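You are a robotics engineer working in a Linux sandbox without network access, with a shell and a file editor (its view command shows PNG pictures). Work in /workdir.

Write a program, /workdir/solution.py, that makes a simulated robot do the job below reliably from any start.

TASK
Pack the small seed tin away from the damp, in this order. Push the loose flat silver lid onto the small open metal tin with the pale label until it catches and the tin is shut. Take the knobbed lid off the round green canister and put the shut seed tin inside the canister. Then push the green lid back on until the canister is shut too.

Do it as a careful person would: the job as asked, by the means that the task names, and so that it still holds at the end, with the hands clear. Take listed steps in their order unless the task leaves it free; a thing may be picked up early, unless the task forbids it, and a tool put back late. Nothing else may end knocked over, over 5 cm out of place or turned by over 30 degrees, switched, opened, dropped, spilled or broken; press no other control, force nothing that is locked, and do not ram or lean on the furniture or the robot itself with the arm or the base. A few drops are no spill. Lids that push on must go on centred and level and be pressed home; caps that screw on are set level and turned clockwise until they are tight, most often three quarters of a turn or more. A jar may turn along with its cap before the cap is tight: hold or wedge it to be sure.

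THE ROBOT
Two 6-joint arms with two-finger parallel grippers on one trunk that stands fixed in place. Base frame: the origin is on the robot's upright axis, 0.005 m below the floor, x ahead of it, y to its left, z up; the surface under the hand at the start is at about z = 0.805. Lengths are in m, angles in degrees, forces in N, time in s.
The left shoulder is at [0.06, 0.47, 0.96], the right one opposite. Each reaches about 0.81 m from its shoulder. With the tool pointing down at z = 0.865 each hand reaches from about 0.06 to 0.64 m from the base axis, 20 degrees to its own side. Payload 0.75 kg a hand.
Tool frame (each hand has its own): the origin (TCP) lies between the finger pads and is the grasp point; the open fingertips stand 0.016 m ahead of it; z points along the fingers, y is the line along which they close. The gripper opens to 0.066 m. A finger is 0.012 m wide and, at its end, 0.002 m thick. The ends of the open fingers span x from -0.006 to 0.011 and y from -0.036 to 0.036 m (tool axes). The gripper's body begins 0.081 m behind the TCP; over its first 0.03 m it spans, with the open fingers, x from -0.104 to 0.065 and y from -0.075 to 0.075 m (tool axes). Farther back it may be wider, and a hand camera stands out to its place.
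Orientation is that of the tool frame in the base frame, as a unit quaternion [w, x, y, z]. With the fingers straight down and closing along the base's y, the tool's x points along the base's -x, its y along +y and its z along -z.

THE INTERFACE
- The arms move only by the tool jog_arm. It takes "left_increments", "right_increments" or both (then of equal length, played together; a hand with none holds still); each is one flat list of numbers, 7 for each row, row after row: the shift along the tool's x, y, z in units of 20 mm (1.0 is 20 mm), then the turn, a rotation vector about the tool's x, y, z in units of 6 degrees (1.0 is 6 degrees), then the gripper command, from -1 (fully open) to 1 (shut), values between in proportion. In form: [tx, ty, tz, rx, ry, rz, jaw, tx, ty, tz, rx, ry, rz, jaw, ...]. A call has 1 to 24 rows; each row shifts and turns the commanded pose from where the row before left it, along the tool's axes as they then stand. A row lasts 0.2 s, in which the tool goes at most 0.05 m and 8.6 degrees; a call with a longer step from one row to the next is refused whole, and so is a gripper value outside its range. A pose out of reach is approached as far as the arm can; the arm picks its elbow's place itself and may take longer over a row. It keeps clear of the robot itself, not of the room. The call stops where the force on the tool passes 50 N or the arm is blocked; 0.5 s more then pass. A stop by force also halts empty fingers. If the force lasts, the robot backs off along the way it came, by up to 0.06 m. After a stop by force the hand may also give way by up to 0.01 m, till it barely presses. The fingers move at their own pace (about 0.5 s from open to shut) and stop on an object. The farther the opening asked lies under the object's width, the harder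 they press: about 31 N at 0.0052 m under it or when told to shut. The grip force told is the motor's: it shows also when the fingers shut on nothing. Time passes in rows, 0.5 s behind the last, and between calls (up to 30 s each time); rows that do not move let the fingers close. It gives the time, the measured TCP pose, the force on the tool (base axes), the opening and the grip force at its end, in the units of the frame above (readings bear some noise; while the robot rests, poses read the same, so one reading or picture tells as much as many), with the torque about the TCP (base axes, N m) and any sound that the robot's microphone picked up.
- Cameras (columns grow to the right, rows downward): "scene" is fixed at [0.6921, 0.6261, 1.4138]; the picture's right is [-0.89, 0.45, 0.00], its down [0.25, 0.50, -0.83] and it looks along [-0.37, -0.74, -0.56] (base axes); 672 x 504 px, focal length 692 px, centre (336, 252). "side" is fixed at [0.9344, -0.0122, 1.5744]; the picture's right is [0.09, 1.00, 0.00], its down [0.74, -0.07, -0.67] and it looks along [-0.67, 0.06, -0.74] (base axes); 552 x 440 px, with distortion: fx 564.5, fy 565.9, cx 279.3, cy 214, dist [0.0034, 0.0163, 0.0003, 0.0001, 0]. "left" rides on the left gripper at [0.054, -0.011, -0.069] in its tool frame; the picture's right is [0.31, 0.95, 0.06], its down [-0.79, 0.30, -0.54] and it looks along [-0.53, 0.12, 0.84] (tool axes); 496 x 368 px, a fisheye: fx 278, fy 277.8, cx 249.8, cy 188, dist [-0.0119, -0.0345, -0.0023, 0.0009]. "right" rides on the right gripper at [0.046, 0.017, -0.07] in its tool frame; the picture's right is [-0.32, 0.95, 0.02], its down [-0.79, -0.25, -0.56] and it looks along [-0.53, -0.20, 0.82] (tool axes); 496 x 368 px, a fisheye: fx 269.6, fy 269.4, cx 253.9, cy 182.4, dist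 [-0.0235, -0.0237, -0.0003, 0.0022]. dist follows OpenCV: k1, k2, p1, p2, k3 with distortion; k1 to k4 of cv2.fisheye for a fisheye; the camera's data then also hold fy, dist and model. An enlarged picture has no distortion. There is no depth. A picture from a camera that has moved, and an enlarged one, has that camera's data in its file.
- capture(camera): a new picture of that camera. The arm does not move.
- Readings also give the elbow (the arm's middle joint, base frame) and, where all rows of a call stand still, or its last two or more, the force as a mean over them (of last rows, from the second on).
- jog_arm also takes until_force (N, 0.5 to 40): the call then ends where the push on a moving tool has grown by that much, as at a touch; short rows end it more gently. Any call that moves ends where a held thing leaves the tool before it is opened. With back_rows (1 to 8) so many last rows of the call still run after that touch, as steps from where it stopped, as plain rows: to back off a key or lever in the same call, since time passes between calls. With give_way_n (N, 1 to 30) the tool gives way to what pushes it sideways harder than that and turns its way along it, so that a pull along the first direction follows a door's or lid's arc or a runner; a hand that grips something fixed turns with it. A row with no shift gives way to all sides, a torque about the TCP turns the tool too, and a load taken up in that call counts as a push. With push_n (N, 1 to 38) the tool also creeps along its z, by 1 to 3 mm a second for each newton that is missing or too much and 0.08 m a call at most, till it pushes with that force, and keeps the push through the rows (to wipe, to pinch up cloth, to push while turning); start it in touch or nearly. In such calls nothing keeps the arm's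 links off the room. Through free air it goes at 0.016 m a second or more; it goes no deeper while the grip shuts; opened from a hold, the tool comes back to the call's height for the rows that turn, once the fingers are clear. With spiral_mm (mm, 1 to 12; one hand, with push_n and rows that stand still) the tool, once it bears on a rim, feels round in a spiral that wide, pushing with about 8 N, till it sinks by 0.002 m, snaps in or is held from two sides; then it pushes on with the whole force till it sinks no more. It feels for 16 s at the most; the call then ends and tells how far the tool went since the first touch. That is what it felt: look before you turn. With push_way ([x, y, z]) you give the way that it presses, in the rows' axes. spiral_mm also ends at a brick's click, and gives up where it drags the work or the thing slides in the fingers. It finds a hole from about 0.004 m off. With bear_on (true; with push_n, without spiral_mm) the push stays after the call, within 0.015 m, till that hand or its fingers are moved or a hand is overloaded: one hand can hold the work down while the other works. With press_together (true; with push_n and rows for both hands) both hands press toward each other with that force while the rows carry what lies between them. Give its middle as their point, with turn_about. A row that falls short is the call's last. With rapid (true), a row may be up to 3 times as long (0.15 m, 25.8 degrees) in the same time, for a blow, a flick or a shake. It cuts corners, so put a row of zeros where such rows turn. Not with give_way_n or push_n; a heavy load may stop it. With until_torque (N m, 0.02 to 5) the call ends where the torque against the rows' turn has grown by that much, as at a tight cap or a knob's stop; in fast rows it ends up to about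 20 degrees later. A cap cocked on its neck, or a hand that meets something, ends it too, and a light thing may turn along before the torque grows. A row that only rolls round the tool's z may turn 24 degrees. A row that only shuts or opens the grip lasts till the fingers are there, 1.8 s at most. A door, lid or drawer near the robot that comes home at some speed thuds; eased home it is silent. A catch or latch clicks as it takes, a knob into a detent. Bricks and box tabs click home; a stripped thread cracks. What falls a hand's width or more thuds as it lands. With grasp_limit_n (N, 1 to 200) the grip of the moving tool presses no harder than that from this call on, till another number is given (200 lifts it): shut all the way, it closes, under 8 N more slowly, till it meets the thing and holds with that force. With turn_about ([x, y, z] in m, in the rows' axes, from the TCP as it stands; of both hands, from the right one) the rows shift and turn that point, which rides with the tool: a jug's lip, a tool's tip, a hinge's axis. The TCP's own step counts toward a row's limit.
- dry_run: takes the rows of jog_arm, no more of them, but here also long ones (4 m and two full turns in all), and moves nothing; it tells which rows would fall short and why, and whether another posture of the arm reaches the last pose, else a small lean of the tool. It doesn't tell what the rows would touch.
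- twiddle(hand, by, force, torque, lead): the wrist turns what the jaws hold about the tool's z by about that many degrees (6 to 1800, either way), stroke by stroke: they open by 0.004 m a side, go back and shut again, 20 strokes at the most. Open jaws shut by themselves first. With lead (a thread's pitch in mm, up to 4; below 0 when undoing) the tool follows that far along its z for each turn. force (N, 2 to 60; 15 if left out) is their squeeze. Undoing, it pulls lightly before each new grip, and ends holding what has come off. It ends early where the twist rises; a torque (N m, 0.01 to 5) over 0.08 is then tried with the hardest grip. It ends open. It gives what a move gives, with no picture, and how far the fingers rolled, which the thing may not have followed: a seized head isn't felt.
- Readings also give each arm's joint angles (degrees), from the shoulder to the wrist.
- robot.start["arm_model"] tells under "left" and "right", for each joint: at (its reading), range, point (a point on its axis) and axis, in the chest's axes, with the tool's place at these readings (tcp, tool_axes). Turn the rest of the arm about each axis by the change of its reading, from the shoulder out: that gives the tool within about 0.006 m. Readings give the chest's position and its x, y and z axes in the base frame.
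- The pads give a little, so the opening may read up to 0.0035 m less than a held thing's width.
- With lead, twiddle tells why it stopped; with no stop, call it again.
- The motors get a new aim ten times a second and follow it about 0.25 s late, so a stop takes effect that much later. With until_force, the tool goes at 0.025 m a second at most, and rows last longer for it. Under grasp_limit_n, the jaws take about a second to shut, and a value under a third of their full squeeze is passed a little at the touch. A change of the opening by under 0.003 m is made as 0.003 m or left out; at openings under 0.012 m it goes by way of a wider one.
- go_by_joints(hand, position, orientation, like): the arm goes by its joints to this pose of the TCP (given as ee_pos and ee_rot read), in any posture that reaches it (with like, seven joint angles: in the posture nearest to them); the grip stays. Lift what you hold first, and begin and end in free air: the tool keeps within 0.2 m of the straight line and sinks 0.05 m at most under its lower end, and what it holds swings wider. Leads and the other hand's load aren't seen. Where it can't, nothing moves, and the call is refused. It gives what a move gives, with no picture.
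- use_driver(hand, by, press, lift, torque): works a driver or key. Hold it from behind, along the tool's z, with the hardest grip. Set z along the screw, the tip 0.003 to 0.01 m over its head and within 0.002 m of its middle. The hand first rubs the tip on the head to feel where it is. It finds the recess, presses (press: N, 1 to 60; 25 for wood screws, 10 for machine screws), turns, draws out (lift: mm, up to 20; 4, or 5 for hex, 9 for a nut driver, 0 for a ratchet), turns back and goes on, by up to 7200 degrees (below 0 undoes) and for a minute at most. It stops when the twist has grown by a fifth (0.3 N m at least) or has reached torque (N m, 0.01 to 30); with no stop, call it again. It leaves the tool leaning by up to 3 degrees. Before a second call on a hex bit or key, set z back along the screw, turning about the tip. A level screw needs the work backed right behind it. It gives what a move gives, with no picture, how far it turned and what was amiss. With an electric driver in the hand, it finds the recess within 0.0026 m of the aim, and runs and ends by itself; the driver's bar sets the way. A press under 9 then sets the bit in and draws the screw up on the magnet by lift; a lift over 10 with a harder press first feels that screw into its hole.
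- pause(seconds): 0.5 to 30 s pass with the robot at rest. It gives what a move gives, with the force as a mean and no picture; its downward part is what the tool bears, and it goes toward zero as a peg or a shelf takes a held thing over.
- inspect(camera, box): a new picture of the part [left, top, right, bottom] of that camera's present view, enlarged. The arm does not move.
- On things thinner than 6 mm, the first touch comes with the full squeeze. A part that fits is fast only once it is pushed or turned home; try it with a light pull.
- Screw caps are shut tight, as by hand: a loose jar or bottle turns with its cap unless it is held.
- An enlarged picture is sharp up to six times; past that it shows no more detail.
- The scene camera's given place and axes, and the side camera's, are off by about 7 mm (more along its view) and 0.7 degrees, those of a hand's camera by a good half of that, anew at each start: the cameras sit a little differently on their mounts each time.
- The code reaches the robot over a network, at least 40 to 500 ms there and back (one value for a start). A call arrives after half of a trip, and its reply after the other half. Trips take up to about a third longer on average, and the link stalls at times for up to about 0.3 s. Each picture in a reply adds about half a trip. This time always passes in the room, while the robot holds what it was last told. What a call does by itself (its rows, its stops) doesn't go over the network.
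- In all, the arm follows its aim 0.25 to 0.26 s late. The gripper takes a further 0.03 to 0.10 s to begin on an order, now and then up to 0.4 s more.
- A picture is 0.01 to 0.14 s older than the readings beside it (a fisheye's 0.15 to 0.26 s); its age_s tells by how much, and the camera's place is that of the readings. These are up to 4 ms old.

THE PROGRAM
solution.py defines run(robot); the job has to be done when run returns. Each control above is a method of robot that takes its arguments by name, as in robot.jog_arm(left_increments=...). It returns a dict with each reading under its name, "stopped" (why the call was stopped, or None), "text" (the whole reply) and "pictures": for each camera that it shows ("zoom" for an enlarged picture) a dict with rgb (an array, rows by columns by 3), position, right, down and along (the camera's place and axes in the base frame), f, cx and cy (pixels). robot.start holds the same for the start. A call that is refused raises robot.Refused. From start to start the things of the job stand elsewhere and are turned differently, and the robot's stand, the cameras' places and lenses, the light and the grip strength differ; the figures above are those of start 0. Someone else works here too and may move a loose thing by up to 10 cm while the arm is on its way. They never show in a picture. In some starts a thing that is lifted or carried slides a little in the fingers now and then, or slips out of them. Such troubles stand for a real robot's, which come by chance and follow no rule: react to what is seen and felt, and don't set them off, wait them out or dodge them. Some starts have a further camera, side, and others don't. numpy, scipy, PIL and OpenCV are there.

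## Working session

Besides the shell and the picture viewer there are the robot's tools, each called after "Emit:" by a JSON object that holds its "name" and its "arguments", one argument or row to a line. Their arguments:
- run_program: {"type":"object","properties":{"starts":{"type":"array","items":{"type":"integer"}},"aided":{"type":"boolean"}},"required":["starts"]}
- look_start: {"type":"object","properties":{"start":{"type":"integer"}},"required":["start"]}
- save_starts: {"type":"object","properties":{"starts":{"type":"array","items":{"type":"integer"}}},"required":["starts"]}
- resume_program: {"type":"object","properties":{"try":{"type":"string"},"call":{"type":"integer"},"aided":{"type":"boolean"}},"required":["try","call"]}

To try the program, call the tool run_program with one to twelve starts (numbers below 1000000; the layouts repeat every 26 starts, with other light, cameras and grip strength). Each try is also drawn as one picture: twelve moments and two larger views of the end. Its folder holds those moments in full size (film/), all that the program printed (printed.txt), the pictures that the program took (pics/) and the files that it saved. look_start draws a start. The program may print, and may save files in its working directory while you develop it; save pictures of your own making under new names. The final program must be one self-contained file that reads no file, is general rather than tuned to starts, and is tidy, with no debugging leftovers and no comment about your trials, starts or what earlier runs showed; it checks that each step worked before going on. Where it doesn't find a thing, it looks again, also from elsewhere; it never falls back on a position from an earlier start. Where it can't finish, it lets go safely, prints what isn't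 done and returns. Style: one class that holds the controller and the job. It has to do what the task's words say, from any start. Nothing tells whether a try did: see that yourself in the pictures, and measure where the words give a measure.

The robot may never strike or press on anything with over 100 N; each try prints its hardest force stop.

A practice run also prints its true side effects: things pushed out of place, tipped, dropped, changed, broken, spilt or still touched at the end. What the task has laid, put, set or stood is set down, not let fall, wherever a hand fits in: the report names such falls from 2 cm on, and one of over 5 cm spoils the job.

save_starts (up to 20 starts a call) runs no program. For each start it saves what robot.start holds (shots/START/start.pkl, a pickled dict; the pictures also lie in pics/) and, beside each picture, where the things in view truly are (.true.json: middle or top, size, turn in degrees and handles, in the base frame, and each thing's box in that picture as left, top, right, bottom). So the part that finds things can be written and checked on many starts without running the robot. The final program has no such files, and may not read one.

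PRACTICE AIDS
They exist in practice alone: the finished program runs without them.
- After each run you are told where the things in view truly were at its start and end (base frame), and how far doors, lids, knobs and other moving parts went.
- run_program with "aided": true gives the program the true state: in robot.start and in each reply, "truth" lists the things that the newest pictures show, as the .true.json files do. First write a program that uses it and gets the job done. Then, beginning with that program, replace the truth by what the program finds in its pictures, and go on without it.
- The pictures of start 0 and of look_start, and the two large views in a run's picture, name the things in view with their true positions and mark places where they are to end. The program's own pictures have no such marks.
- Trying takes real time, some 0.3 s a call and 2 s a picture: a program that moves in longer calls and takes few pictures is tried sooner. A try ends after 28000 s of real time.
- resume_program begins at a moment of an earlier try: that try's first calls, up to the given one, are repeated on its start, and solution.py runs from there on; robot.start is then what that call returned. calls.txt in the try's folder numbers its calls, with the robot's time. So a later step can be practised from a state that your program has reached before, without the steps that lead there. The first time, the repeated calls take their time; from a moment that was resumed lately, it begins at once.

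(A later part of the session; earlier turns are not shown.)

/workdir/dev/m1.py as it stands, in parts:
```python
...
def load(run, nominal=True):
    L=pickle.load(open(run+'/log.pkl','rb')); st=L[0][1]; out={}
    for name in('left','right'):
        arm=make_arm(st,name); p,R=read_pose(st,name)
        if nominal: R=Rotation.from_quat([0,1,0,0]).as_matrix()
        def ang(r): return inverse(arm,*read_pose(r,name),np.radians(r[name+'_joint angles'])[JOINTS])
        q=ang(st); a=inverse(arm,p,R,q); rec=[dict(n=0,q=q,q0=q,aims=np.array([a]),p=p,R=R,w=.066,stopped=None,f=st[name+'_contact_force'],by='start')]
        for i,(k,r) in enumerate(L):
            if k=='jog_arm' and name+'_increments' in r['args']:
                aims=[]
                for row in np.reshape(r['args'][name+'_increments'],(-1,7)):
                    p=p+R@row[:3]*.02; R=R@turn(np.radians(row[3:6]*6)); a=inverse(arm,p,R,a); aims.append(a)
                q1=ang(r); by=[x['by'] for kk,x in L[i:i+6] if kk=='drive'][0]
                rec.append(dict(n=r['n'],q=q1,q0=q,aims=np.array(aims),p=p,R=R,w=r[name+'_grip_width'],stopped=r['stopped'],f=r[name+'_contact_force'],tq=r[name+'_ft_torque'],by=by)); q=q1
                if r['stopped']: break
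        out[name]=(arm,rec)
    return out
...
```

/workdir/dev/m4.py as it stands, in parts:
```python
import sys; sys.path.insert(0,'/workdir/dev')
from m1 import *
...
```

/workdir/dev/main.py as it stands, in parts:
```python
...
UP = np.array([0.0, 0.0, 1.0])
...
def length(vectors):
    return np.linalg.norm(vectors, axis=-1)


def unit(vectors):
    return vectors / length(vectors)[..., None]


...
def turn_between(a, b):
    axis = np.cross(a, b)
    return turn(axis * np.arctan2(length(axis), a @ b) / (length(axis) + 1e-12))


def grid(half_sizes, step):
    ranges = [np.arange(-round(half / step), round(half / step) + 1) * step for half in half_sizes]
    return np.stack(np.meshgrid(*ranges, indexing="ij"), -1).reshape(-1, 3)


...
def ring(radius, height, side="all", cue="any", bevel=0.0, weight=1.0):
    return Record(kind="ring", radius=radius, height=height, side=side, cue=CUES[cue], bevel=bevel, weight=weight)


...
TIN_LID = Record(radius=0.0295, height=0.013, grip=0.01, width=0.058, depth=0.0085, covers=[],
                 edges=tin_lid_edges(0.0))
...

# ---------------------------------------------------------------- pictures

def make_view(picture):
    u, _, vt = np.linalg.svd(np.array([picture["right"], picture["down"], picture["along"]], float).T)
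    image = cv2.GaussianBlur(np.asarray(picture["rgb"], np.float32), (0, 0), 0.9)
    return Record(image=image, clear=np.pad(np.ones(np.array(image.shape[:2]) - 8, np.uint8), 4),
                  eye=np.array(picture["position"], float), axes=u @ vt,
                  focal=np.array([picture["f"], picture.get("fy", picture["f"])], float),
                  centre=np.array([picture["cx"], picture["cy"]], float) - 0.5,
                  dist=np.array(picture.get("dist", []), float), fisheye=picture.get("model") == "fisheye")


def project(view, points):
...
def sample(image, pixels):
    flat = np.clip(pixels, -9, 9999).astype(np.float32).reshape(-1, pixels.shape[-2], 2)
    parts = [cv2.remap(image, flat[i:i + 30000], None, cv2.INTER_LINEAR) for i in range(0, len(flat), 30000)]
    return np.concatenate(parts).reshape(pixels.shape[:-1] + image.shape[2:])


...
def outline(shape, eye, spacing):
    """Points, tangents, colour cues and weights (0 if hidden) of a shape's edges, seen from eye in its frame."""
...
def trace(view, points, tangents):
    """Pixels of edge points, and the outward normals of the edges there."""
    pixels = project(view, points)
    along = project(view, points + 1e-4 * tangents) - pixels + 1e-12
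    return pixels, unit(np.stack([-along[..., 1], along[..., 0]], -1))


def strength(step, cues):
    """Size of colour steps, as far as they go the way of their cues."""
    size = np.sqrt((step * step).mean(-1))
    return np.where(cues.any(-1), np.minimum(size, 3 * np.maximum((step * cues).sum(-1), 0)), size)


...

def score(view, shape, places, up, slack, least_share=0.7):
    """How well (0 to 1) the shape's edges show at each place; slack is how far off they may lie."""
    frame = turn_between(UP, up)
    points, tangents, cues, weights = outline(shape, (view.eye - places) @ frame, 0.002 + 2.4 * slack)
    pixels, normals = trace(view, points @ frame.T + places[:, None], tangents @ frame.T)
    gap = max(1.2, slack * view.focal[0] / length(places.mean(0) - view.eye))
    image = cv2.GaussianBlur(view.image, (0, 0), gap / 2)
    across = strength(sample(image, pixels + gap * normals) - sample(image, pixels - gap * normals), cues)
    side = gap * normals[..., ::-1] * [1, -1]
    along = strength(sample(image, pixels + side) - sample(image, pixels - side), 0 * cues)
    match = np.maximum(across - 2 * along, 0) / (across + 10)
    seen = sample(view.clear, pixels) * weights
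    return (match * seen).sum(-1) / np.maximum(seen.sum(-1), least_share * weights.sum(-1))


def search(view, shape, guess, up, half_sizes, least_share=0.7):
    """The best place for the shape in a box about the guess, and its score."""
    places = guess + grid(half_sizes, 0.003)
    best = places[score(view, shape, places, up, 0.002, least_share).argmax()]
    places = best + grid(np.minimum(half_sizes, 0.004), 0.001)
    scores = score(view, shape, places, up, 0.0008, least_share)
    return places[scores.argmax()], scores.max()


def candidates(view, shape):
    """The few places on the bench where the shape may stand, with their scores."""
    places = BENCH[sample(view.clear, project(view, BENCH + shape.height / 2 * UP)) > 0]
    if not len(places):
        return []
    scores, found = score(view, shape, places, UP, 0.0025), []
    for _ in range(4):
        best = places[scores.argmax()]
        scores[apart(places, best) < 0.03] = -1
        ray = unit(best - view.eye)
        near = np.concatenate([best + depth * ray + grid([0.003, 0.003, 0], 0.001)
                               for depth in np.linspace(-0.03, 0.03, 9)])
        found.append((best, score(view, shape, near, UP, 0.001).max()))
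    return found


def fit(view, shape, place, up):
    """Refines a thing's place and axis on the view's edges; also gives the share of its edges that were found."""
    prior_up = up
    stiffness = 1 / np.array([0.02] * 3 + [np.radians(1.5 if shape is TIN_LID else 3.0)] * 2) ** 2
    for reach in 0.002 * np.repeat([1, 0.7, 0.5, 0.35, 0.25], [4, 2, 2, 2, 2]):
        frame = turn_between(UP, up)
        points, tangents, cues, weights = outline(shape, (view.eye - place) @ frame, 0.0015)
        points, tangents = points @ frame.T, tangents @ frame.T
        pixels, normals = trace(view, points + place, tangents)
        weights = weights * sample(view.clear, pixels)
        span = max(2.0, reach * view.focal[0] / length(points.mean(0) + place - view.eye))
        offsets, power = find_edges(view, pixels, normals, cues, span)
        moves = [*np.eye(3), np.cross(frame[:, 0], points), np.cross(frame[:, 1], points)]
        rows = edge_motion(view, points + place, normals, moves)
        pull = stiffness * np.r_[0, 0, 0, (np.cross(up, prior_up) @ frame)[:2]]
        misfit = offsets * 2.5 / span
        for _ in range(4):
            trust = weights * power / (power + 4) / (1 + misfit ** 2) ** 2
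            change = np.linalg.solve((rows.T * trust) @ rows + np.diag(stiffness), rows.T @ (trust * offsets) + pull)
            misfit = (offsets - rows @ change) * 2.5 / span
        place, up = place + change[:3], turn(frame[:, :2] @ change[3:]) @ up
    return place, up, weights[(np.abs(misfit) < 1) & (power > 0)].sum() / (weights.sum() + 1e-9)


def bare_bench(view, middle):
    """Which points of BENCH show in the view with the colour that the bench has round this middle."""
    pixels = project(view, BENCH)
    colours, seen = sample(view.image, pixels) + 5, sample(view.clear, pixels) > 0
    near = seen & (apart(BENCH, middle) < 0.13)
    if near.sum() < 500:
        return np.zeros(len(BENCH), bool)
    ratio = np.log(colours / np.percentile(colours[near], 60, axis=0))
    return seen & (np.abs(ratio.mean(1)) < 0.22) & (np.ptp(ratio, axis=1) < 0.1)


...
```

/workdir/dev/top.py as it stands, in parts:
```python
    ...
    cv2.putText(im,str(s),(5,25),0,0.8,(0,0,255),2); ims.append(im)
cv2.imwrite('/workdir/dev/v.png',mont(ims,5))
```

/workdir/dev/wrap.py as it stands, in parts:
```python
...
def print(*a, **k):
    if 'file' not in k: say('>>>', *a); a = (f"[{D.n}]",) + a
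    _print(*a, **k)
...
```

```bash
cd /workdir && for r in runs/016_* runs/017_*; do echo "== $r"; grep -E "sight . silver|Setback|FAIL" $r/trace.txt | sed 's/skew.*err/err/' | cut -c1-150; grep -m1 "load silver" $r/trace.txt | cut -c1-100; done
```

```text
== runs/016_start17
[8 24s]  sight r silver lid [432.8,-235.8,800.3] m0.43 s0.74 up [ 0.6 -0.2] err [4.8,-1.8,1.3]
[20 53s]  sight r silver lid [428.7,-234.1,800.1] m0.43 s0.78 up [2.5 0.1] err [0.7,-0.1,1.1]
[33 75s]  load silver lid  grip at [1.5,-0.2,9.4] up [-1.8  0.4] s0.79 w0.0575 rel [-17.0,28.0,88.0]
== runs/016_start3
[9 23s]  sight r silver lid [431.3,-117.1,788.1] m0.54 s0.62 up [ 0.7 -1.1] err [14.3,-1.1,-7.9]
[20 47s]  sight r silver lid [418.0,-106.6,792.8] m0.25 s0.44 up [ 2.4 -3.2] err [1.0,9.4,-3.2]
[24 53s] >>> Setback: the fingers did not get down round the silver lid.
[33 77s]  sight r silver lid [418.8,-116.8,811.6] m0.51 s0.41 up [0.1 0.5] err [5.8,-8.8,15.6]
[44 101s]  sight r silver lid [409.0,-104.2,800.1] m0.44 s0.56 up [ 2.9 -0.4] err [-4.0,3.8,4.1]
[57 122s]  load silver lid  grip at [1.1,0.4,11.7] up [-20.    2.3] s0.92 w0.0577 rel [-15.0,26.0,80
== runs/017_start0
[40 86s]  sight r silver lid [447.1,-160.7,801.6] m0.54 s0.70 up [-1.5 -0.7] err [-3.9,-5.7,-3.4]
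[51 115s]  sight r silver lid [452.3,-157.0,805.1] m0.52 s0.83 up [ 1.2 -0.5] err [1.3,-2.0,0.1]
[92 190s] >>> Setback: the right arm was stopped: stopped in row 3 (right hand): the force on the tool passed its limit at 50 N (the readings are from
[119 247s] >>> Setback: the silver lid was not felt where it shows.
[136 305s]  sight l seed tin FAIL m0.38 s0.29 up [-0.5  0. ] err [-10.1,7.8,5.4]
[136 305s] >>> Setback: the seed tin does not show where it was.
[62 136s]  load silver lid  grip at [2.6,-0.2,7.5] up [-9.3 -0. ] s0.76 w0.0584 rel [-18.0,25.0,85.0
== runs/017_start1
[11 32s]  sight l seed tin FAIL m0.12 s0.12 up [-1.1 -2.4] err [10.8,72.6,2.0]
[11 32s] >>> Setback: the seed tin does not show where it was.
[20 59s]  sight r silver lid [451.9,-139.9,808.0] m0.50 s0.85 up [-1.6 -0.6] err [4.9,5.1,0.0]
[31 83s]  sight r silver lid [446.7,-136.1,810.5] m0.44 s0.80 up [1.7 1.1] err [-0.3,8.9,2.5]
[44 102s]  load silver lid  grip at [3.1,-0.0,8.2] up [-11.3   0.2] s0.89 w0.0576 rel [-17.0,26.0,85
== runs/017_start19
[35 64s]  sight r silver lid [448.7,-293.8,799.7] m0.46 s0.72 up [-0.4 -0.3] err [-2.3,-1.8,-3.3]
[47 93s]  sight r silver lid [449.8,-294.3,802.8] m0.46 s0.74 up [0.1 0.2] err [-1.2,-2.3,-0.2]
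[61 115s]  load silver lid  grip at [1.9,-0.2,6.9] up [ 1. -1.] s0.81 w0.0578 rel [-17.0,24.0,91.0] 
== runs/017_start2
[12 36s]  sight r seed tin FAIL m0.09 s0.13 up [-0.2  2.5] err [-59.6,29.9,-1.1]
[12 36s] >>> Setback: the seed tin does not show where it was.
[53 111s]  sight r silver lid [484.4,-197.5,786.7] m0.47 s0.69 up [-0.2  0.7] err [-0.6,-6.5,-3.3]
[65 137s]  sight r silver lid [485.9,-195.0,790.0] m0.37 s0.80 up [-1.9  1.5] err [0.9,-4.0,0.0]
[80 158s]  load silver lid  grip at [-2.0,-0.6,10.1] up [-6.8 -0.9] s0.64 w0.0581 rel [-19.0,23.0,88
== runs/017_start25
[11 30s]  sight r seed tin FAIL m0.12 s0.17 up [0.9 3.3] err [70.4,30.9,1.9]
[11 30s] >>> Setback: the seed tin does not show where it was.
[54 98s]  sight r silver lid [464.2,-246.5,803.7] m0.49 s0.85 up [ 1.3 -1.3] err [2.2,-4.5,-1.3]
[65 123s]  sight r silver lid [461.8,-243.6,804.1] m0.38 s0.78 up [-0.8 -0.4] err [-0.2,-1.6,-0.9]
[179 302s]  sight l green lid FAIL m0.04 s0.16 up [-3.3  1.2] err [1.0,0.0,-2.8]
[179 302s] >>> Setback: the green lid does not show where it was.
[189 329s] >>> Setback: the canister shows in no camera.
[79 142s]  load silver lid  grip at [1.9,-0.0,7.3] up [-2.4 -1.1] s0.84 w0.0587 rel [-18.0,27.0,92.0
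== runs/017_start5
[46 81s]  sight r silver lid [493.4,-173.4,822.7] m0.56 s0.41 up [0.4 0.8] err [-1.6,-7.4,18.7]
[57 104s]  sight r silver lid [490.6,-176.2,808.1] m0.46 s0.54 up [-1.4 -3.3] err [-4.4,-10.2,4.1]
[73 128s]  load silver lid  grip at [-4.5,-0.3,15.5] up [-24.3   2.1] s0.88 w0.0578 rel [-7.0,32.0,8
== runs/017_start6
[9 27s]  sight r silver lid FAIL m0.24 s0.39 up [-0.5  0.1] err [151.0,-152.0,5.0]
[9 27s] >>> Setback: the silver lid does not show where it was.
[17 52s]  sight r silver lid [428.0,-143.0,794.5] m0.43 s0.84 up [0.8 0.3] err [3.0,-3.0,-0.5]
[28 74s]  sight r silver lid [424.7,-141.9,792.8] m0.38 s0.72 up [ 0.7 -0.6] err [-0.3,-1.9,-2.2]
[43 94s]  load silver lid  grip at [2.7,0.1,6.6] up [-1.1  0.2] s0.78 w0.0575 rel [-19.0,26.0,90.0] 
== runs/017_start9
[9 26s]  sight r silver lid [468.4,-169.7,803.8] m0.49 s0.78 up [ 2.5 -1. ] err [-5.6,-5.7,-2.2]
[20 47s]  sight r silver lid [474.8,-171.0,808.6] m0.45 s0.80 up [1.2 0.7] err [0.8,-7.0,2.6]
[30 62s]  load silver lid  grip at [3.5,-0.3,6.5] up [-3.6 -0.4] s0.73 w0.0587 rel [-16.0,25.0,85.0]
```

```bash
cd /workdir && cat > dev/ds.py <<'E'
import pickle,numpy as np,sys,glob,cv2
sys.path.insert(0,'/workdir/dev')
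import main as M
from main import *
np.set_printoptions(precision=3,suppress=True,linewidth=200)
def views(run,shapes=None,ns=None):
    L=pickle.load(open(run+'/log.pkl','rb')); pic=None; seen=set()
    for k,r in L:
        if k=='inspect': pic=r['pictures']['zoom']; rep=r
        if k=='view' and r['n'] not in seen and (shapes is None or r['shape'] in shapes) and (ns is None or r['n'] in ns):
            seen.add(r['n']); v=make_view(pic); v.eye,v.axes=r['eye'],r['axes']; v.clear=np.unpackbits(r['clear'])[:v.clear.size].reshape(v.clear.shape)
            yield Record(run=run.split('/')[-1],n=r['n'],view=v,shape=r['shape'],args=r['args'],rgb=pic['rgb'],truth=rep.get('truth'))
def draw(s,fits,size=380,text=''):
    im=np.ascontiguousarray(np.asarray(s.rgb)[:,:,::-1]); k=size/max(im.shape[:2]); im=cv2.resize(im,None,fx=k,fy=k,interpolation=cv2.INTER_AREA)
    for (shape,place,up),c in zip(fits,[(0,0,255),(0,255,0),(255,0,0)]):
        F=turn_between(UP,up); P,T,_,w=outline(shape,(s.view.eye-place)@F,.006); U=project(s.view,P[w>0]@F.T+place)
        for u in U: cv2.circle(im,tuple(int(np.clip(a*16,-1e6,1e6)) for a in (u+.5)*k-.5),14,c,-1,cv2.LINE_AA,4)
    out=np.zeros((size,size,3),np.uint8); out[:im.shape[0],:im.shape[1]]=im[:size,:size]
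    t=f"{s.run} {s.n} {text}"; cv2.putText(out,t,(3,13),0,.45,(255,255,255),3); cv2.putText(out,t,(3,13),0,.45,(200,0,0),1); return out
def sheet(ims,cols,name='/workdir/dev/v.png'):
    ims=ims+[0*ims[0]]*(-len(ims)%cols); cv2.imwrite(name,np.vstack([np.hstack(ims[i:i+cols]) for i in range(0,len(ims),cols)]))
E
python3 - <<'E'
import sys; sys.path.insert(0,'/workdir/dev')
from ds import *
ims=[]
for run,ns in (('016_start3',(9,20,33,44)),('017_start5',(46,57)),('017_start1',(20,31))):
    for s in views('/workdir/runs/'+run,ns=ns):
        a,k=s.args; p,m=search(s.view,TIN_LID,*a,**k); p,u,sup=fit(s.view,TIN_LID,p,UP); ims.append(draw(s,[(TIN_LID,p,u)],400,str(s.rgb.shape)))
sheet(ims,4)
E
```

```text
(no output)
```

View /workdir/dev/v.png

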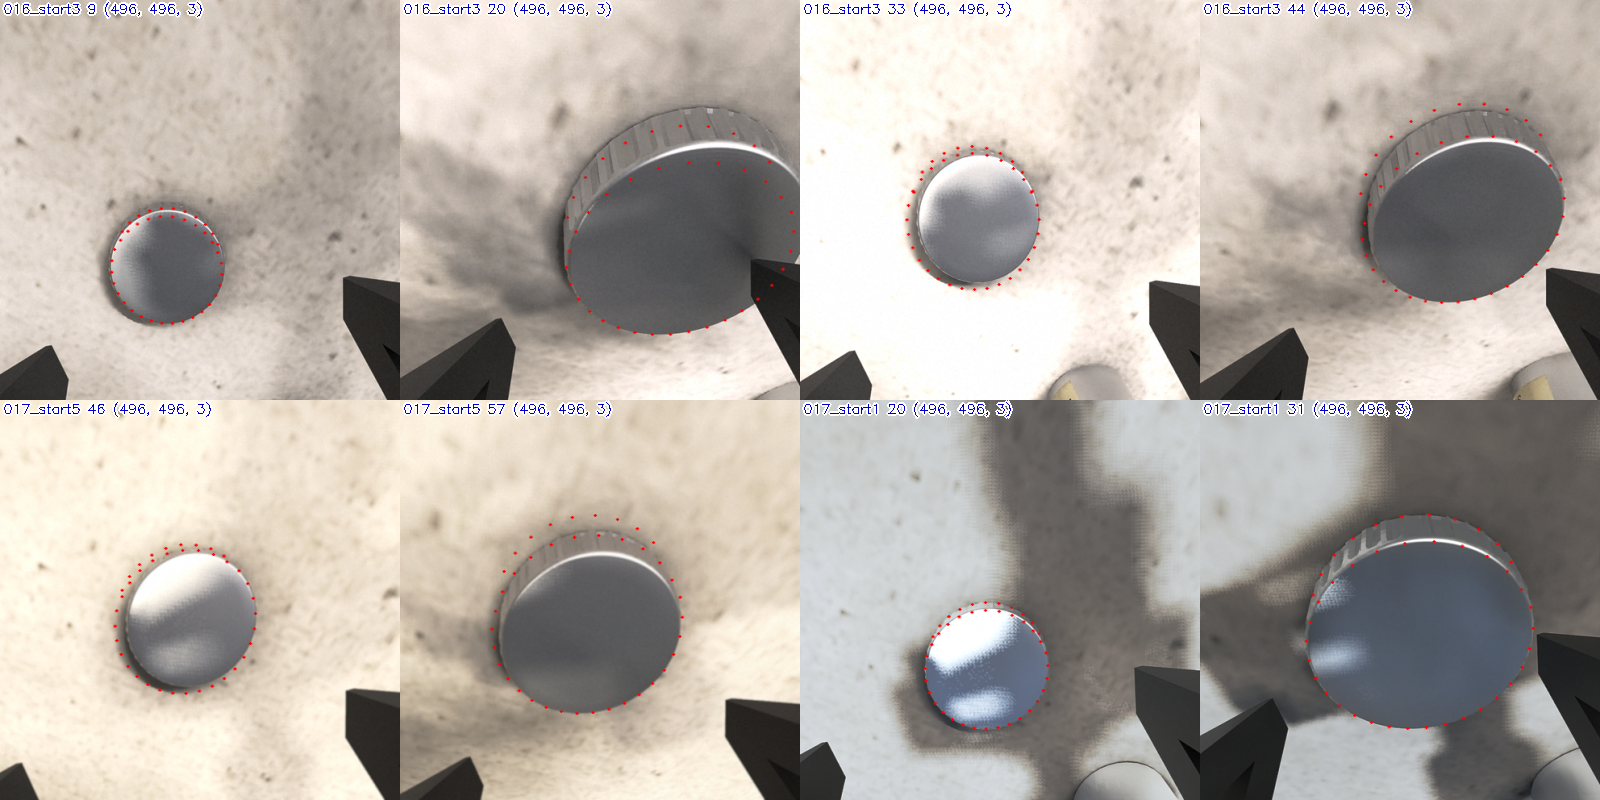

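```bash
cd /workdir && cp dev/main.py dev/main_v1.py && python3 - <<'E'
s=open('dev/main.py').read()
old=s[s.index("def score(view"):s.index("def candidates(")]
new='''def score(view, shape, places, up, slack, least_share=0.7):
    """How well (0 to 1) the shape's edges show at each place; slack is how far off they may lie."""
    frame = turn_between(UP, up)
    points, tangents, cues, weights = outline(shape, (view.eye - places) @ frame, 0.002 + 2.4 * slack)
    pixels, normals = trace(view, points @ frame.T + places[:, None], tangents @ frame.T)
    gap = max(1.2, slack * view.focal[0] / length(places.mean(0) - view.eye))
    image = cv2.GaussianBlur(view.image, (0, 0), gap / 2)
    across = strength(sample(image, pixels + gap * normals) - sample(image, pixels - gap * normals), cues)
    side = gap * normals[..., ::-1] * [1, -1]
    along = strength(sample(image, pixels + side) - sample(image, pixels - side), 0 * cues)
    sharp = 4 * sample(cv2.dilate(view.slope, np.ones((2 * int(gap) + 1,) * 2)), pixels)  # shadows are soft
    match = np.clip(across - 2 * along, 0, sharp) / (across + 10)
    seen = sample(view.clear, pixels) * weights
    return (match * seen).sum(-1) / np.maximum(seen.sum(-1), least_share * weights.sum(-1))


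def search(view, shape, guess, up, half_sizes, least_share=0.7):
    """The best place for the shape in a box about the guess, and its score."""
    places = guess + grid(half_sizes, 0.003)
    likeliest = places[np.argsort(-score(view, shape, places, up, 0.002, least_share))[:100]]
    places = (likeliest[:, None] + grid(np.minimum(half_sizes, 0.001), 0.001)).reshape(-1, 3)
    scores = score(view, shape, places, up, 0.0007, least_share)
    return places[scores.argmax()], scores.max()


'''
s=s.replace(old,new)
s=s.replace('''    return Record(image=image, clear=''','''    slope = np.sqrt(np.square(np.gradient(image, axis=(0, 1))).sum(0).mean(-1))
    return Record(image=image, slope=slope, clear=''')
open('dev/main.py','w').write(s)
E
cat > dev/v1.py <<'E'
import sys; sys.path.insert(0,'/workdir/dev')
from ds import *
import main_v1 as O
from multiprocessing import Pool
cv2.setNumThreads(1)
def one(run):
    out=[]
    for s in views(run):
        a,k=s.args
        if k or a[1][2]<1: continue
        if s.shape=='TIN_LID' and a[2][0]<.01: a=(a[0],a[1],[.015]*3)
        r=[]
        for m in (O,M):
            sh=getattr(m,s.shape); p,ma=m.search(s.view,sh,*a); p,u,sup=m.fit(s.view,sh,p,UP); r.append((p,u,ma,sup))
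        d=length(r[0][0]+sh.height*r[0][1]-r[1][0]-sh.height*r[1][1])
        out.append((s.run,s.n,s.shape,r,d,draw(s,[(sh,*r[1][:2])],300,f"{r[1][2]:.2f} {r[1][3]:.2f}")))
    return out
if __name__=='__main__':
    R=sum(Pool().map(one,sorted(glob.glob('/workdir/runs/01[67]_*'))),[])
    for run,n,sh,r,d,im in R:
        if d>.001: print(run,n,sh,round(d*1000,1),*[f"m{x[2]:.2f} s{x[3]:.2f}" for x in r])
    for sh in sorted({r[2] for r in R}): print(sh,np.percentile([r[3][1][2] for r in R if r[2]==sh],[5,25,50]),np.percentile([r[3][1][3] for r in R if r[2]==sh],[5,25,50]))
    R.sort(key=lambda r:r[3][1][3]); sheet([r[5] for r in R[:24]],6)
E
nproc; time OMP_NUM_THREADS=1 python3 dev/v1.py
```

```text
2
016_start3 9 TIN_LID 8.1 m0.54 s0.62 m0.53 s0.71
016_start3 33 TIN_LID 21.6 m0.51 s0.41 m0.48 s0.71
016_start3 125 SHUT_TIN 5.5 m0.43 s0.58 m0.49 s0.71
017_start0 134 SHUT_TIN 1.1 m0.30 s0.44 m0.30 s0.41
017_start1 11 OPEN_TIN 1.6 m0.12 s0.12 m0.11 s0.16
017_start2 10 OPEN_TIN 1.3 m0.48 s0.45 m0.49 s0.53
017_start2 12 OPEN_TIN 3.3 m0.09 s0.13 m0.09 s0.11
017_start2 21 OPEN_TIN 2.0 m0.43 s0.61 m0.42 s0.57
017_start25 11 OPEN_TIN 1.3 m0.12 s0.17 m0.11 s0.17
017_start25 151 SHUT_TIN 3.2 m0.46 s0.79 m0.52 s0.86
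017_start25 179 CAN_LID 55.8 m0.04 s0.16 m0.04 s0.15
017_start6 9 TIN_LID 2.1 m0.24 s0.39 m0.22 s0.34
017_start6 28 TIN_LID 2.7 m0.27 s0.42 m0.38 s0.70
CAN_LID [0.405 0.54  0.579] [0.624 0.784 0.824]
OPEN_CAN [0.452 0.492 0.521] [0.625 0.696 0.73 ]
OPEN_TIN [0.356 0.462 0.518] [0.46  0.57  0.623]
SHUT_CAN [0.279 0.468 0.519] [0.72  0.802 0.858]
SHUT_TIN [0.36  0.473 0.526] [0.424 0.702 0.752]
TIN_LID [0.322 0.426 0.466] [0.437 0.706 0.779]
real	1m42.598s
user	2m43.001s
sys	0m14.247s
```

View /workdir/dev/v.png

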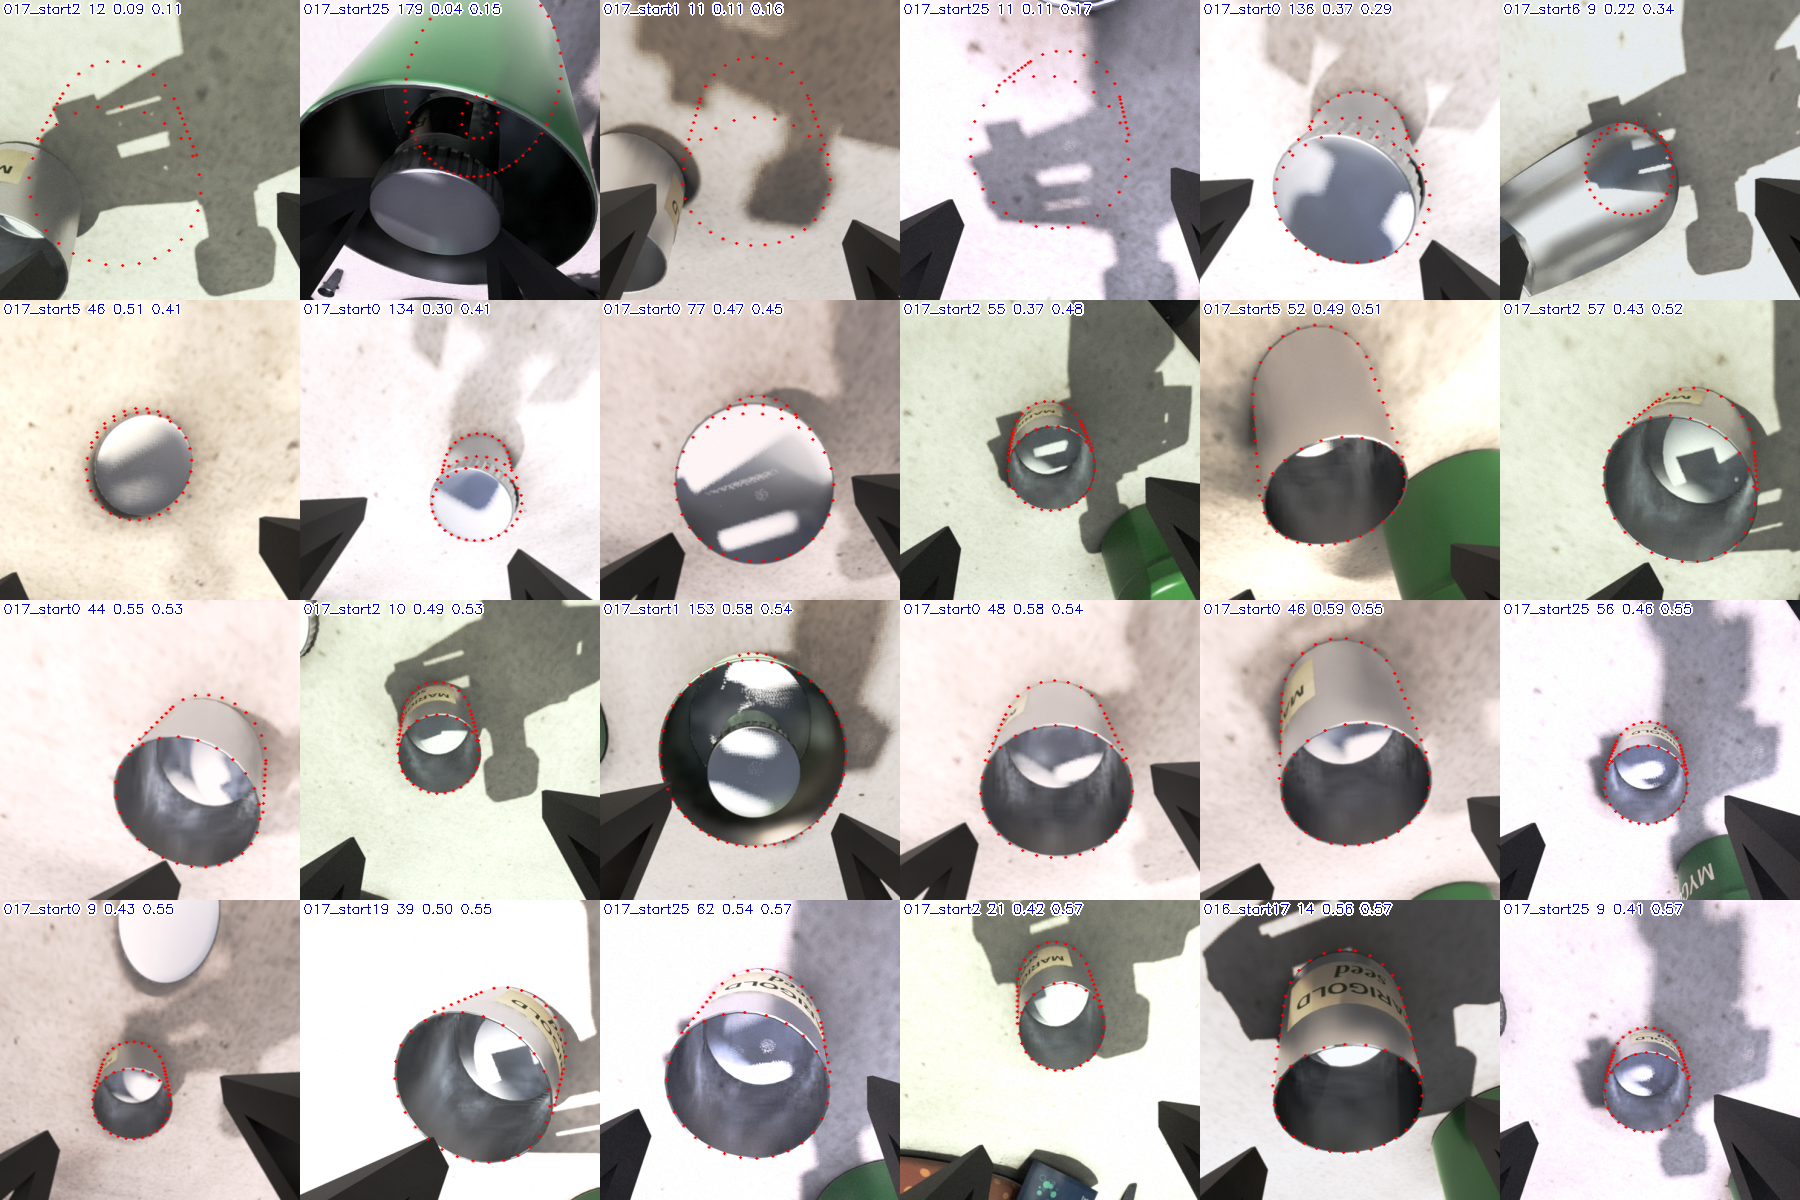

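```bash
cd /workdir && python3 - <<'E'
s=open('dev/main.py').read()
old=s[s.index("def search(view"):s.index("def candidates(")]
new='''def best_places(places, scores, spacing, count):
    """The best places that lie this far from each other, with their scores."""
    found = []
    for _ in range(count):
        found.append((places[scores.argmax()], scores.max()))
        scores = scores - (length(places - found[-1][0]) < spacing)
    return found


def search(view, shape, guess, up, half_sizes, least_share=0.7):
    """The few best places for the shape in a box about the guess, with their scores."""
    places = guess + grid(half_sizes, 0.003)
    likeliest = best_places(places, score(view, shape, places, up, 0.002, least_share), 0.0035, 50)
    near = grid(np.minimum(half_sizes, 0.0018), 0.0009)
    places = np.concatenate([place + near[length(near) < 0.0021] for place, _ in likeliest])
    return best_places(places, score(view, shape, places, up, 0.0007, least_share), 0.005, 5)


'''
s=s.replace(old,new)
old=s[s.index("    scores, found = score(view, shape, places, UP, 0.0025), []"):s.index("        ray = unit(best - view.eye)")]
s=s.replace(old,'''    found = []
    for best, _ in best_places(places, score(view, shape, places, UP, 0.0025), 0.03, 4):
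''')
s=s.replace('''def bare_bench(view''','''def measure(view, shape, guesses, half_sizes):
    """The best of the fits that begin near these guesses (place, axis)."""
    fits = [Record(match=match, **fit(view, shape, place, up))
            for guess, up in guesses for place, match in search(view, shape, guess, up, half_sizes)]
    return max(fits, key=lambda found: found.support + 0.5 * found.match)


def bare_bench(view''')
s=s.replace('''    return place, up, weights[(np.abs(misfit) < 1) & (power > 0)].sum() / (weights.sum() + 1e-9)''','''    return dict(place=place, up=up, support=weights[(np.abs(misfit) < 1) & (power > 0)].sum() / (weights.sum() + 1e-9))''')
open('dev/main.py','w').write(s)
s=open('dev/v1.py').read()
s=s.replace('''        for m in (O,M):
            sh=getattr(m,s.shape); p,ma=m.search(s.view,sh,*a); p,u,sup=m.fit(s.view,sh,p,UP); r.append((p,u,ma,sup))
''','''        m=O; sh=getattr(m,s.shape); p,ma=m.search(s.view,sh,*a); p,u,sup=m.fit(s.view,sh,p,UP); r.append((p,u,ma,sup))
        sh=getattr(M,s.shape); f=measure(s.view,sh,[a[:2]],a[2]); r.append((f.place,f.up,f.match,f.support))
''')
open('dev/v1.py','w').write(s)
E
time OMP_NUM_THREADS=1 python3 dev/v1.py
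```

```text
016_start3 9 TIN_LID 8.0 m0.54 s0.62 m0.53 s0.71
016_start3 13 OPEN_TIN 3.3 m0.54 s0.60 m0.40 s0.74
016_start3 33 TIN_LID 15.4 m0.51 s0.41 m0.46 s0.76
016_start3 37 OPEN_TIN 3.3 m0.56 s0.62 m0.39 s0.81
016_start3 125 SHUT_TIN 5.5 m0.43 s0.58 m0.49 s0.71
017_start0 9 OPEN_TIN 4.6 m0.44 s0.56 m0.41 s0.66
017_start0 105 SHUT_TIN 2.1 m0.53 s0.72 m0.53 s0.35
017_start0 134 SHUT_TIN 1.1 m0.30 s0.44 m0.30 s0.41
017_start0 136 SHUT_TIN 5.4 m0.38 s0.29 m0.23 s0.41
017_start1 11 OPEN_TIN 3.2 m0.12 s0.12 m0.10 s0.15
017_start1 115 SHUT_TIN 3.8 m0.47 s0.75 m0.47 s0.80
017_start2 10 OPEN_TIN 5.5 m0.48 s0.45 m0.41 s0.68
017_start2 12 OPEN_TIN 28.4 m0.09 s0.13 m0.07 s0.12
017_start2 152 SHUT_TIN 1.6 m0.54 s0.80 m0.44 s0.88
017_start25 11 OPEN_TIN 2.8 m0.12 s0.17 m0.10 s0.19
017_start25 56 OPEN_TIN 1.9 m0.36 s0.54 m0.29 s0.68
017_start25 151 SHUT_TIN 3.2 m0.46 s0.79 m0.51 s0.86
017_start25 179 CAN_LID 1.4 m0.04 s0.16 m0.04 s0.16
017_start5 12 OPEN_TIN 1.0 m0.55 s0.69 m0.55 s0.62
017_start5 46 TIN_LID 15.1 m0.56 s0.41 m0.48 s0.72
017_start6 9 TIN_LID 2.5 m0.24 s0.39 m0.22 s0.34
017_start6 28 TIN_LID 2.8 m0.27 s0.42 m0.38 s0.72
CAN_LID [0.4   0.539 0.561] [0.63  0.767 0.828]
OPEN_CAN [0.452 0.499 0.522] [0.626 0.697 0.732]
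OPEN_TIN [0.279 0.448 0.513] [0.454 0.576 0.638]
SHUT_CAN [0.28  0.473 0.517] [0.725 0.802 0.868]
SHUT_TIN [0.308 0.455 0.509] [0.413 0.703 0.784]
TIN_LID [0.326 0.413 0.456] [0.694 0.724 0.784]
real	2m0.509s
user	3m9.058s
sys	0m16.822s
```

```bash
cd /workdir && python3 - <<'E'
import sys; sys.path.insert(0,'/workdir/dev')
from ds import *
import main_v1 as O
ims=[];strips=[]
for run,ns in (('016_start3',(13,)),('017_start2',(10,57)),('017_start0',(48,)),('017_start5',(52,)),('017_start1',(28,153,149))):
    for s in views('/workdir/runs/'+run,ns=ns):
        sh=getattr(M,s.shape)
        a,k=s.args; p,m=O.search(s.view,sh,*a,**k); p,u,sup=O.fit(s.view,sh,p,UP)
        F=turn_between(UP,u); e=(s.view.eye-p)@F; b=np.arctan2(e[1],e[0])
        A=b+np.linspace(-np.pi,np.pi,800); R=sh.radius+np.arange(-40,41)[::-1]*1e-4/1.5
        P=np.stack([R[:,None]*np.cos(A),R[:,None]*np.sin(A),sh.height+0*R[:,None]*A],-1)@F.T+p
        im=sample(np.asarray(s.rgb),project(s.view,P))[:,:,::-1].copy(); im=cv2.resize(im,None,fx=1,fy=2)
        im[81,::10]=(0,0,255); im[81+30,::10]=(0,255,0); cv2.putText(im,f"{s.run} {s.n}",(3,13),0,.45,(200,0,0),1); strips.append(im)
sheet(strips,2)
E
```

```text
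(no output)
```

View /workdir/dev/v.png

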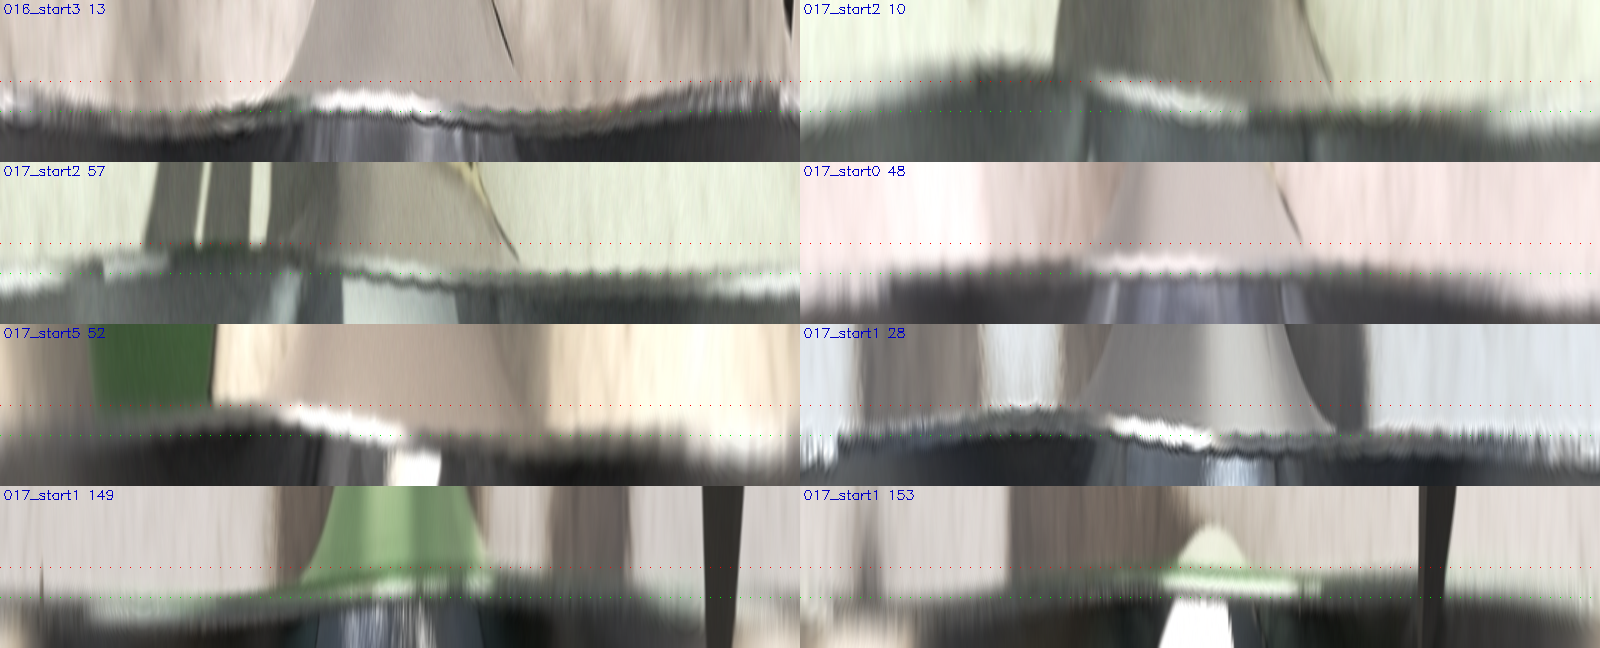

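```bash
cd /workdir && cat > dev/v2.py <<'E'
import sys; sys.path.insert(0,'/workdir/dev')
from ds import *
from multiprocessing import Pool
cv2.setNumThreads(1)
def variants(sh):
    r,h=sh.radius,sh.height; base=sh.edges[:2]
    return [Record(**{**vars(sh),'edges':base+e}) for e in ([ring(r-.001,h,cue='dark')],[ring(r-.0005,h,cue='dark')],[ring(r-.0008,h,cue='dark'),ring(r,h,weight=.5)],[ring(r-.0008,h,'near',cue='dark'),ring(r-.0003,h,'far',cue='dark')],[ring(r,h,cue='dark')])]
def one(run):
    out=[]
    for s in views(run,('OPEN_TIN','OPEN_CAN')):
        a,k=s.args
        if k or a[1][2]<1: continue
        sh=getattr(M,s.shape); c=search(s.view,sh,*a)
        if c[0][1]<.25: continue
        t=[x for x in (s.truth['things'] if isinstance(s.truth,dict) else s.truth) if x['name']==('marigold seed tin' if 'TIN' in s.shape else 'storage tin')]
        if not t: continue
        r=[]
        for v in variants(sh):
            f=max([dict(fit(s.view,v,p,UP),m=m) for p,m in c],key=lambda f:f['support']+.5*f['m'])
            top=f['place']+sh.height*f['up']; top=s.view.eye+turn_between(f['up'],UP)@(top-s.view.eye)
            r.append([f['support'],1000*(top[2]-t[0]['foot_top_z'][1])])
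        out.append((s.shape,a[2][0]>.02,r))
    return out
if __name__=='__main__':
    R=sum(Pool().map(one,sorted(glob.glob('/workdir/runs/01[67]_*'))),[])
    for sh in ('OPEN_TIN','OPEN_CAN'):
        for far in (0,1):
            X=np.array([r[2] for r in R if r[0]==sh and r[1]==far]); print(sh,far,len(X),'support',X[:,:,0].mean(0),'z',X[:,:,1].mean(0).round(1),'sd',X[:,:,1].std(0).round(1))
E
time OMP_NUM_THREADS=1 python3 dev/v2.py
```

```text
OPEN_TIN 0 38 support [0.64  0.652 0.615 0.675 0.655] z [1.7 1.6 0.8 0.8 1.1] sd [2.3 2.1 2.2 2.  2. ]
OPEN_TIN 1 19 support [0.663 0.686 0.579 0.676 0.69 ] z [3.9 2.8 1.3 2.  1.5] sd [3.8 2.5 1.9 2.3 1.8]
OPEN_CAN 0 33 support [0.733 0.742 0.676 0.745 0.772] z [ 0.9  0.6  0.5  0.2 -0.4] sd [1.3 1.1 1.1 1.1 1.4]
OPEN_CAN 1 17 support [0.748 0.767 0.681 0.761 0.759] z [ 0.5 -0.3  0.1 -0.6 -1. ] sd [1.4 1.5 1.3 1.5 1.6]
real	1m8.612s
user	1m45.625s
sys	0m6.834s
```

```bash
cd /workdir && cat > dev/hist.py <<'E'
import pickle,sys,numpy as np
def hist(run,names,tol=.002):
    L=pickle.load(open('/workdir/runs/'+run+'/log.pkl','rb')); last={}
    for k,r in L:
        t=r.get('truth') if isinstance(r,dict) else None
        for x in (t['things'] if isinstance(t,dict) else t or []):
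            if names is None or x['name'] in names:
                c=np.array(x['centre']); 
                if x['name'] not in last or np.abs(c-last[x['name']]).max()>tol: print(' ',r.get('n',0),x['name'],c,'tilt',x.get('tilt'),'turn',x.get('turn',x.get('turn_deg')),end=';'); last[x['name']]=c
    print()
if __name__=='__main__':
    for run in sys.argv[2:]: print(run); hist(run,sys.argv[1].split(','))
E
python3 dev/hist.py "storage tin" 016_start3 017_start5 017_start9 017_start25 | sed 's/storage tin//g'; sed -n '/STOW/,/PUT_LID_ON can/p' runs/017_start9/trace.txt runs/017_start5/trace.txt runs/017_start25/trace.txt| grep -E "axes|load|lower|!!" | cut -c1-220
```

```text
016_start3
  0  [0.42  0.135 0.841] tilt 0 turn None;  105  [0.42  0.137 0.841] tilt 0 turn None;  186  [0.427 0.128 0.841] tilt 0 turn None;  192  [0.426 0.126 0.842] tilt 1 turn None;  195  [0.413 0.111 0.841] tilt 0 turn None;
017_start5
  0  [0.48  0.124 0.849] tilt 0 turn None;  161  [0.478 0.123 0.85 ] tilt 1 turn None;  200  [0.483 0.118 0.849] tilt 0 turn None;  210  [0.469 0.105 0.849] tilt 0 turn None;
017_start9
  0  [0.561 0.03  0.851] tilt 0 turn None;  132  [0.568 0.026 0.851] tilt 0 turn None;  140  [0.555 0.009 0.851] tilt 0 turn None;
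017_start25
  0  [0.464 0.069 0.85 ] tilt 0 turn None;  175  [0.464 0.069 0.897] tilt 1 turn None;  178  [0.581 0.283 0.917] tilt 13 turn None;  180  [0.321 0.265 1.046] tilt 21 turn None;  181  [0.239 0.26  1.048] tilt 24 turn None;  182  [0.317 0.107 1.026] tilt 25 turn None;  184  [0.238 0.26  1.05 ] tilt 24 turn None;
[70 133s]  axes l lean 36 swing [0, 0]
[84 154s]  lower 1.4,-0.1,17.9|0 0.5,-0.9,16.4|5 0.2,-0.5,14.2|6 -0.4,-0.1,11.5|5 -0.8,0.1,6.3|2 -0.2,-1.1,4.3|5 0.3,-2.2,4.1|6 -1.6,0.0,-0.3|2 8
[89 162s]  load seed tin  grip at [1.5,0.5,8.7] up [-33.7   0.4] s0.71 w0.0584 rel [9.0,-8.0,108.0] tilts 0 0
[96 172s]  lower 0.8,-0.1,27.7|0 -0.2,-0.9,24.0|5 -0.5,-0.6,21.4|4 0.4,-0.6,20.4|10 0.5,-0.7,20.4|11 0.6,-0.8,20.4|9 0.6,-0.8,20.4|9 7
[140 233s]  axes l lean 21 swing [0, 0]
[152 252s]  lower -3.2,-0.8,9.9|0 0.5,-1.6,10.1|5 0.5,-0.4,6.8|2 0.5,-0.3,6.6|5 -0.3,0.4,3.4|6 -0.0,1.2,-1.3|5 6
[157 260s]  load seed tin  grip at [0.7,0.1,8.3] up [-20.2  -0. ] s0.80 w0.0576 rel [5.0,-5.0,112.0] tilts 1 0
[165 272s]  lower -0.9,-0.4,23.2|0 -1.0,0.4,19.8|5 -0.7,0.7,15.6|5 -0.5,0.1,13.7|5 1.3,-0.4,13.4|10 1.7,-0.4,13.3|13 1.8,-0.4,13.3|13 1.7,-0.3,13.3|11 8
[147 245s]  axes l lean 24 swing [0, 0]
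[158 263s]  lower 2.1,-0.4,12.3|0 1.3,-0.4,10.6|-2 0.6,1.0,7.3|1 -1.0,0.6,2.9|-0 0.6,0.8,0.5|1 5
[163 271s]  load seed tin  grip at [2.9,0.2,9.3] up [-22.7  -0.1] s0.83 w0.0587 rel [9.0,-5.0,104.0] tilts 1 0
[172 284s]  lower 0.8,2.1,22.4|0 0.3,-0.0,19.6|5 -0.2,-0.5,13.4|6 -0.6,-0.7,11.3|8 -0.2,-0.7,11.1|9 0.5,-0.9,10.6|9 0.8,-1.2,10.4|14 0.7,-1.1,10.5|7 9
```

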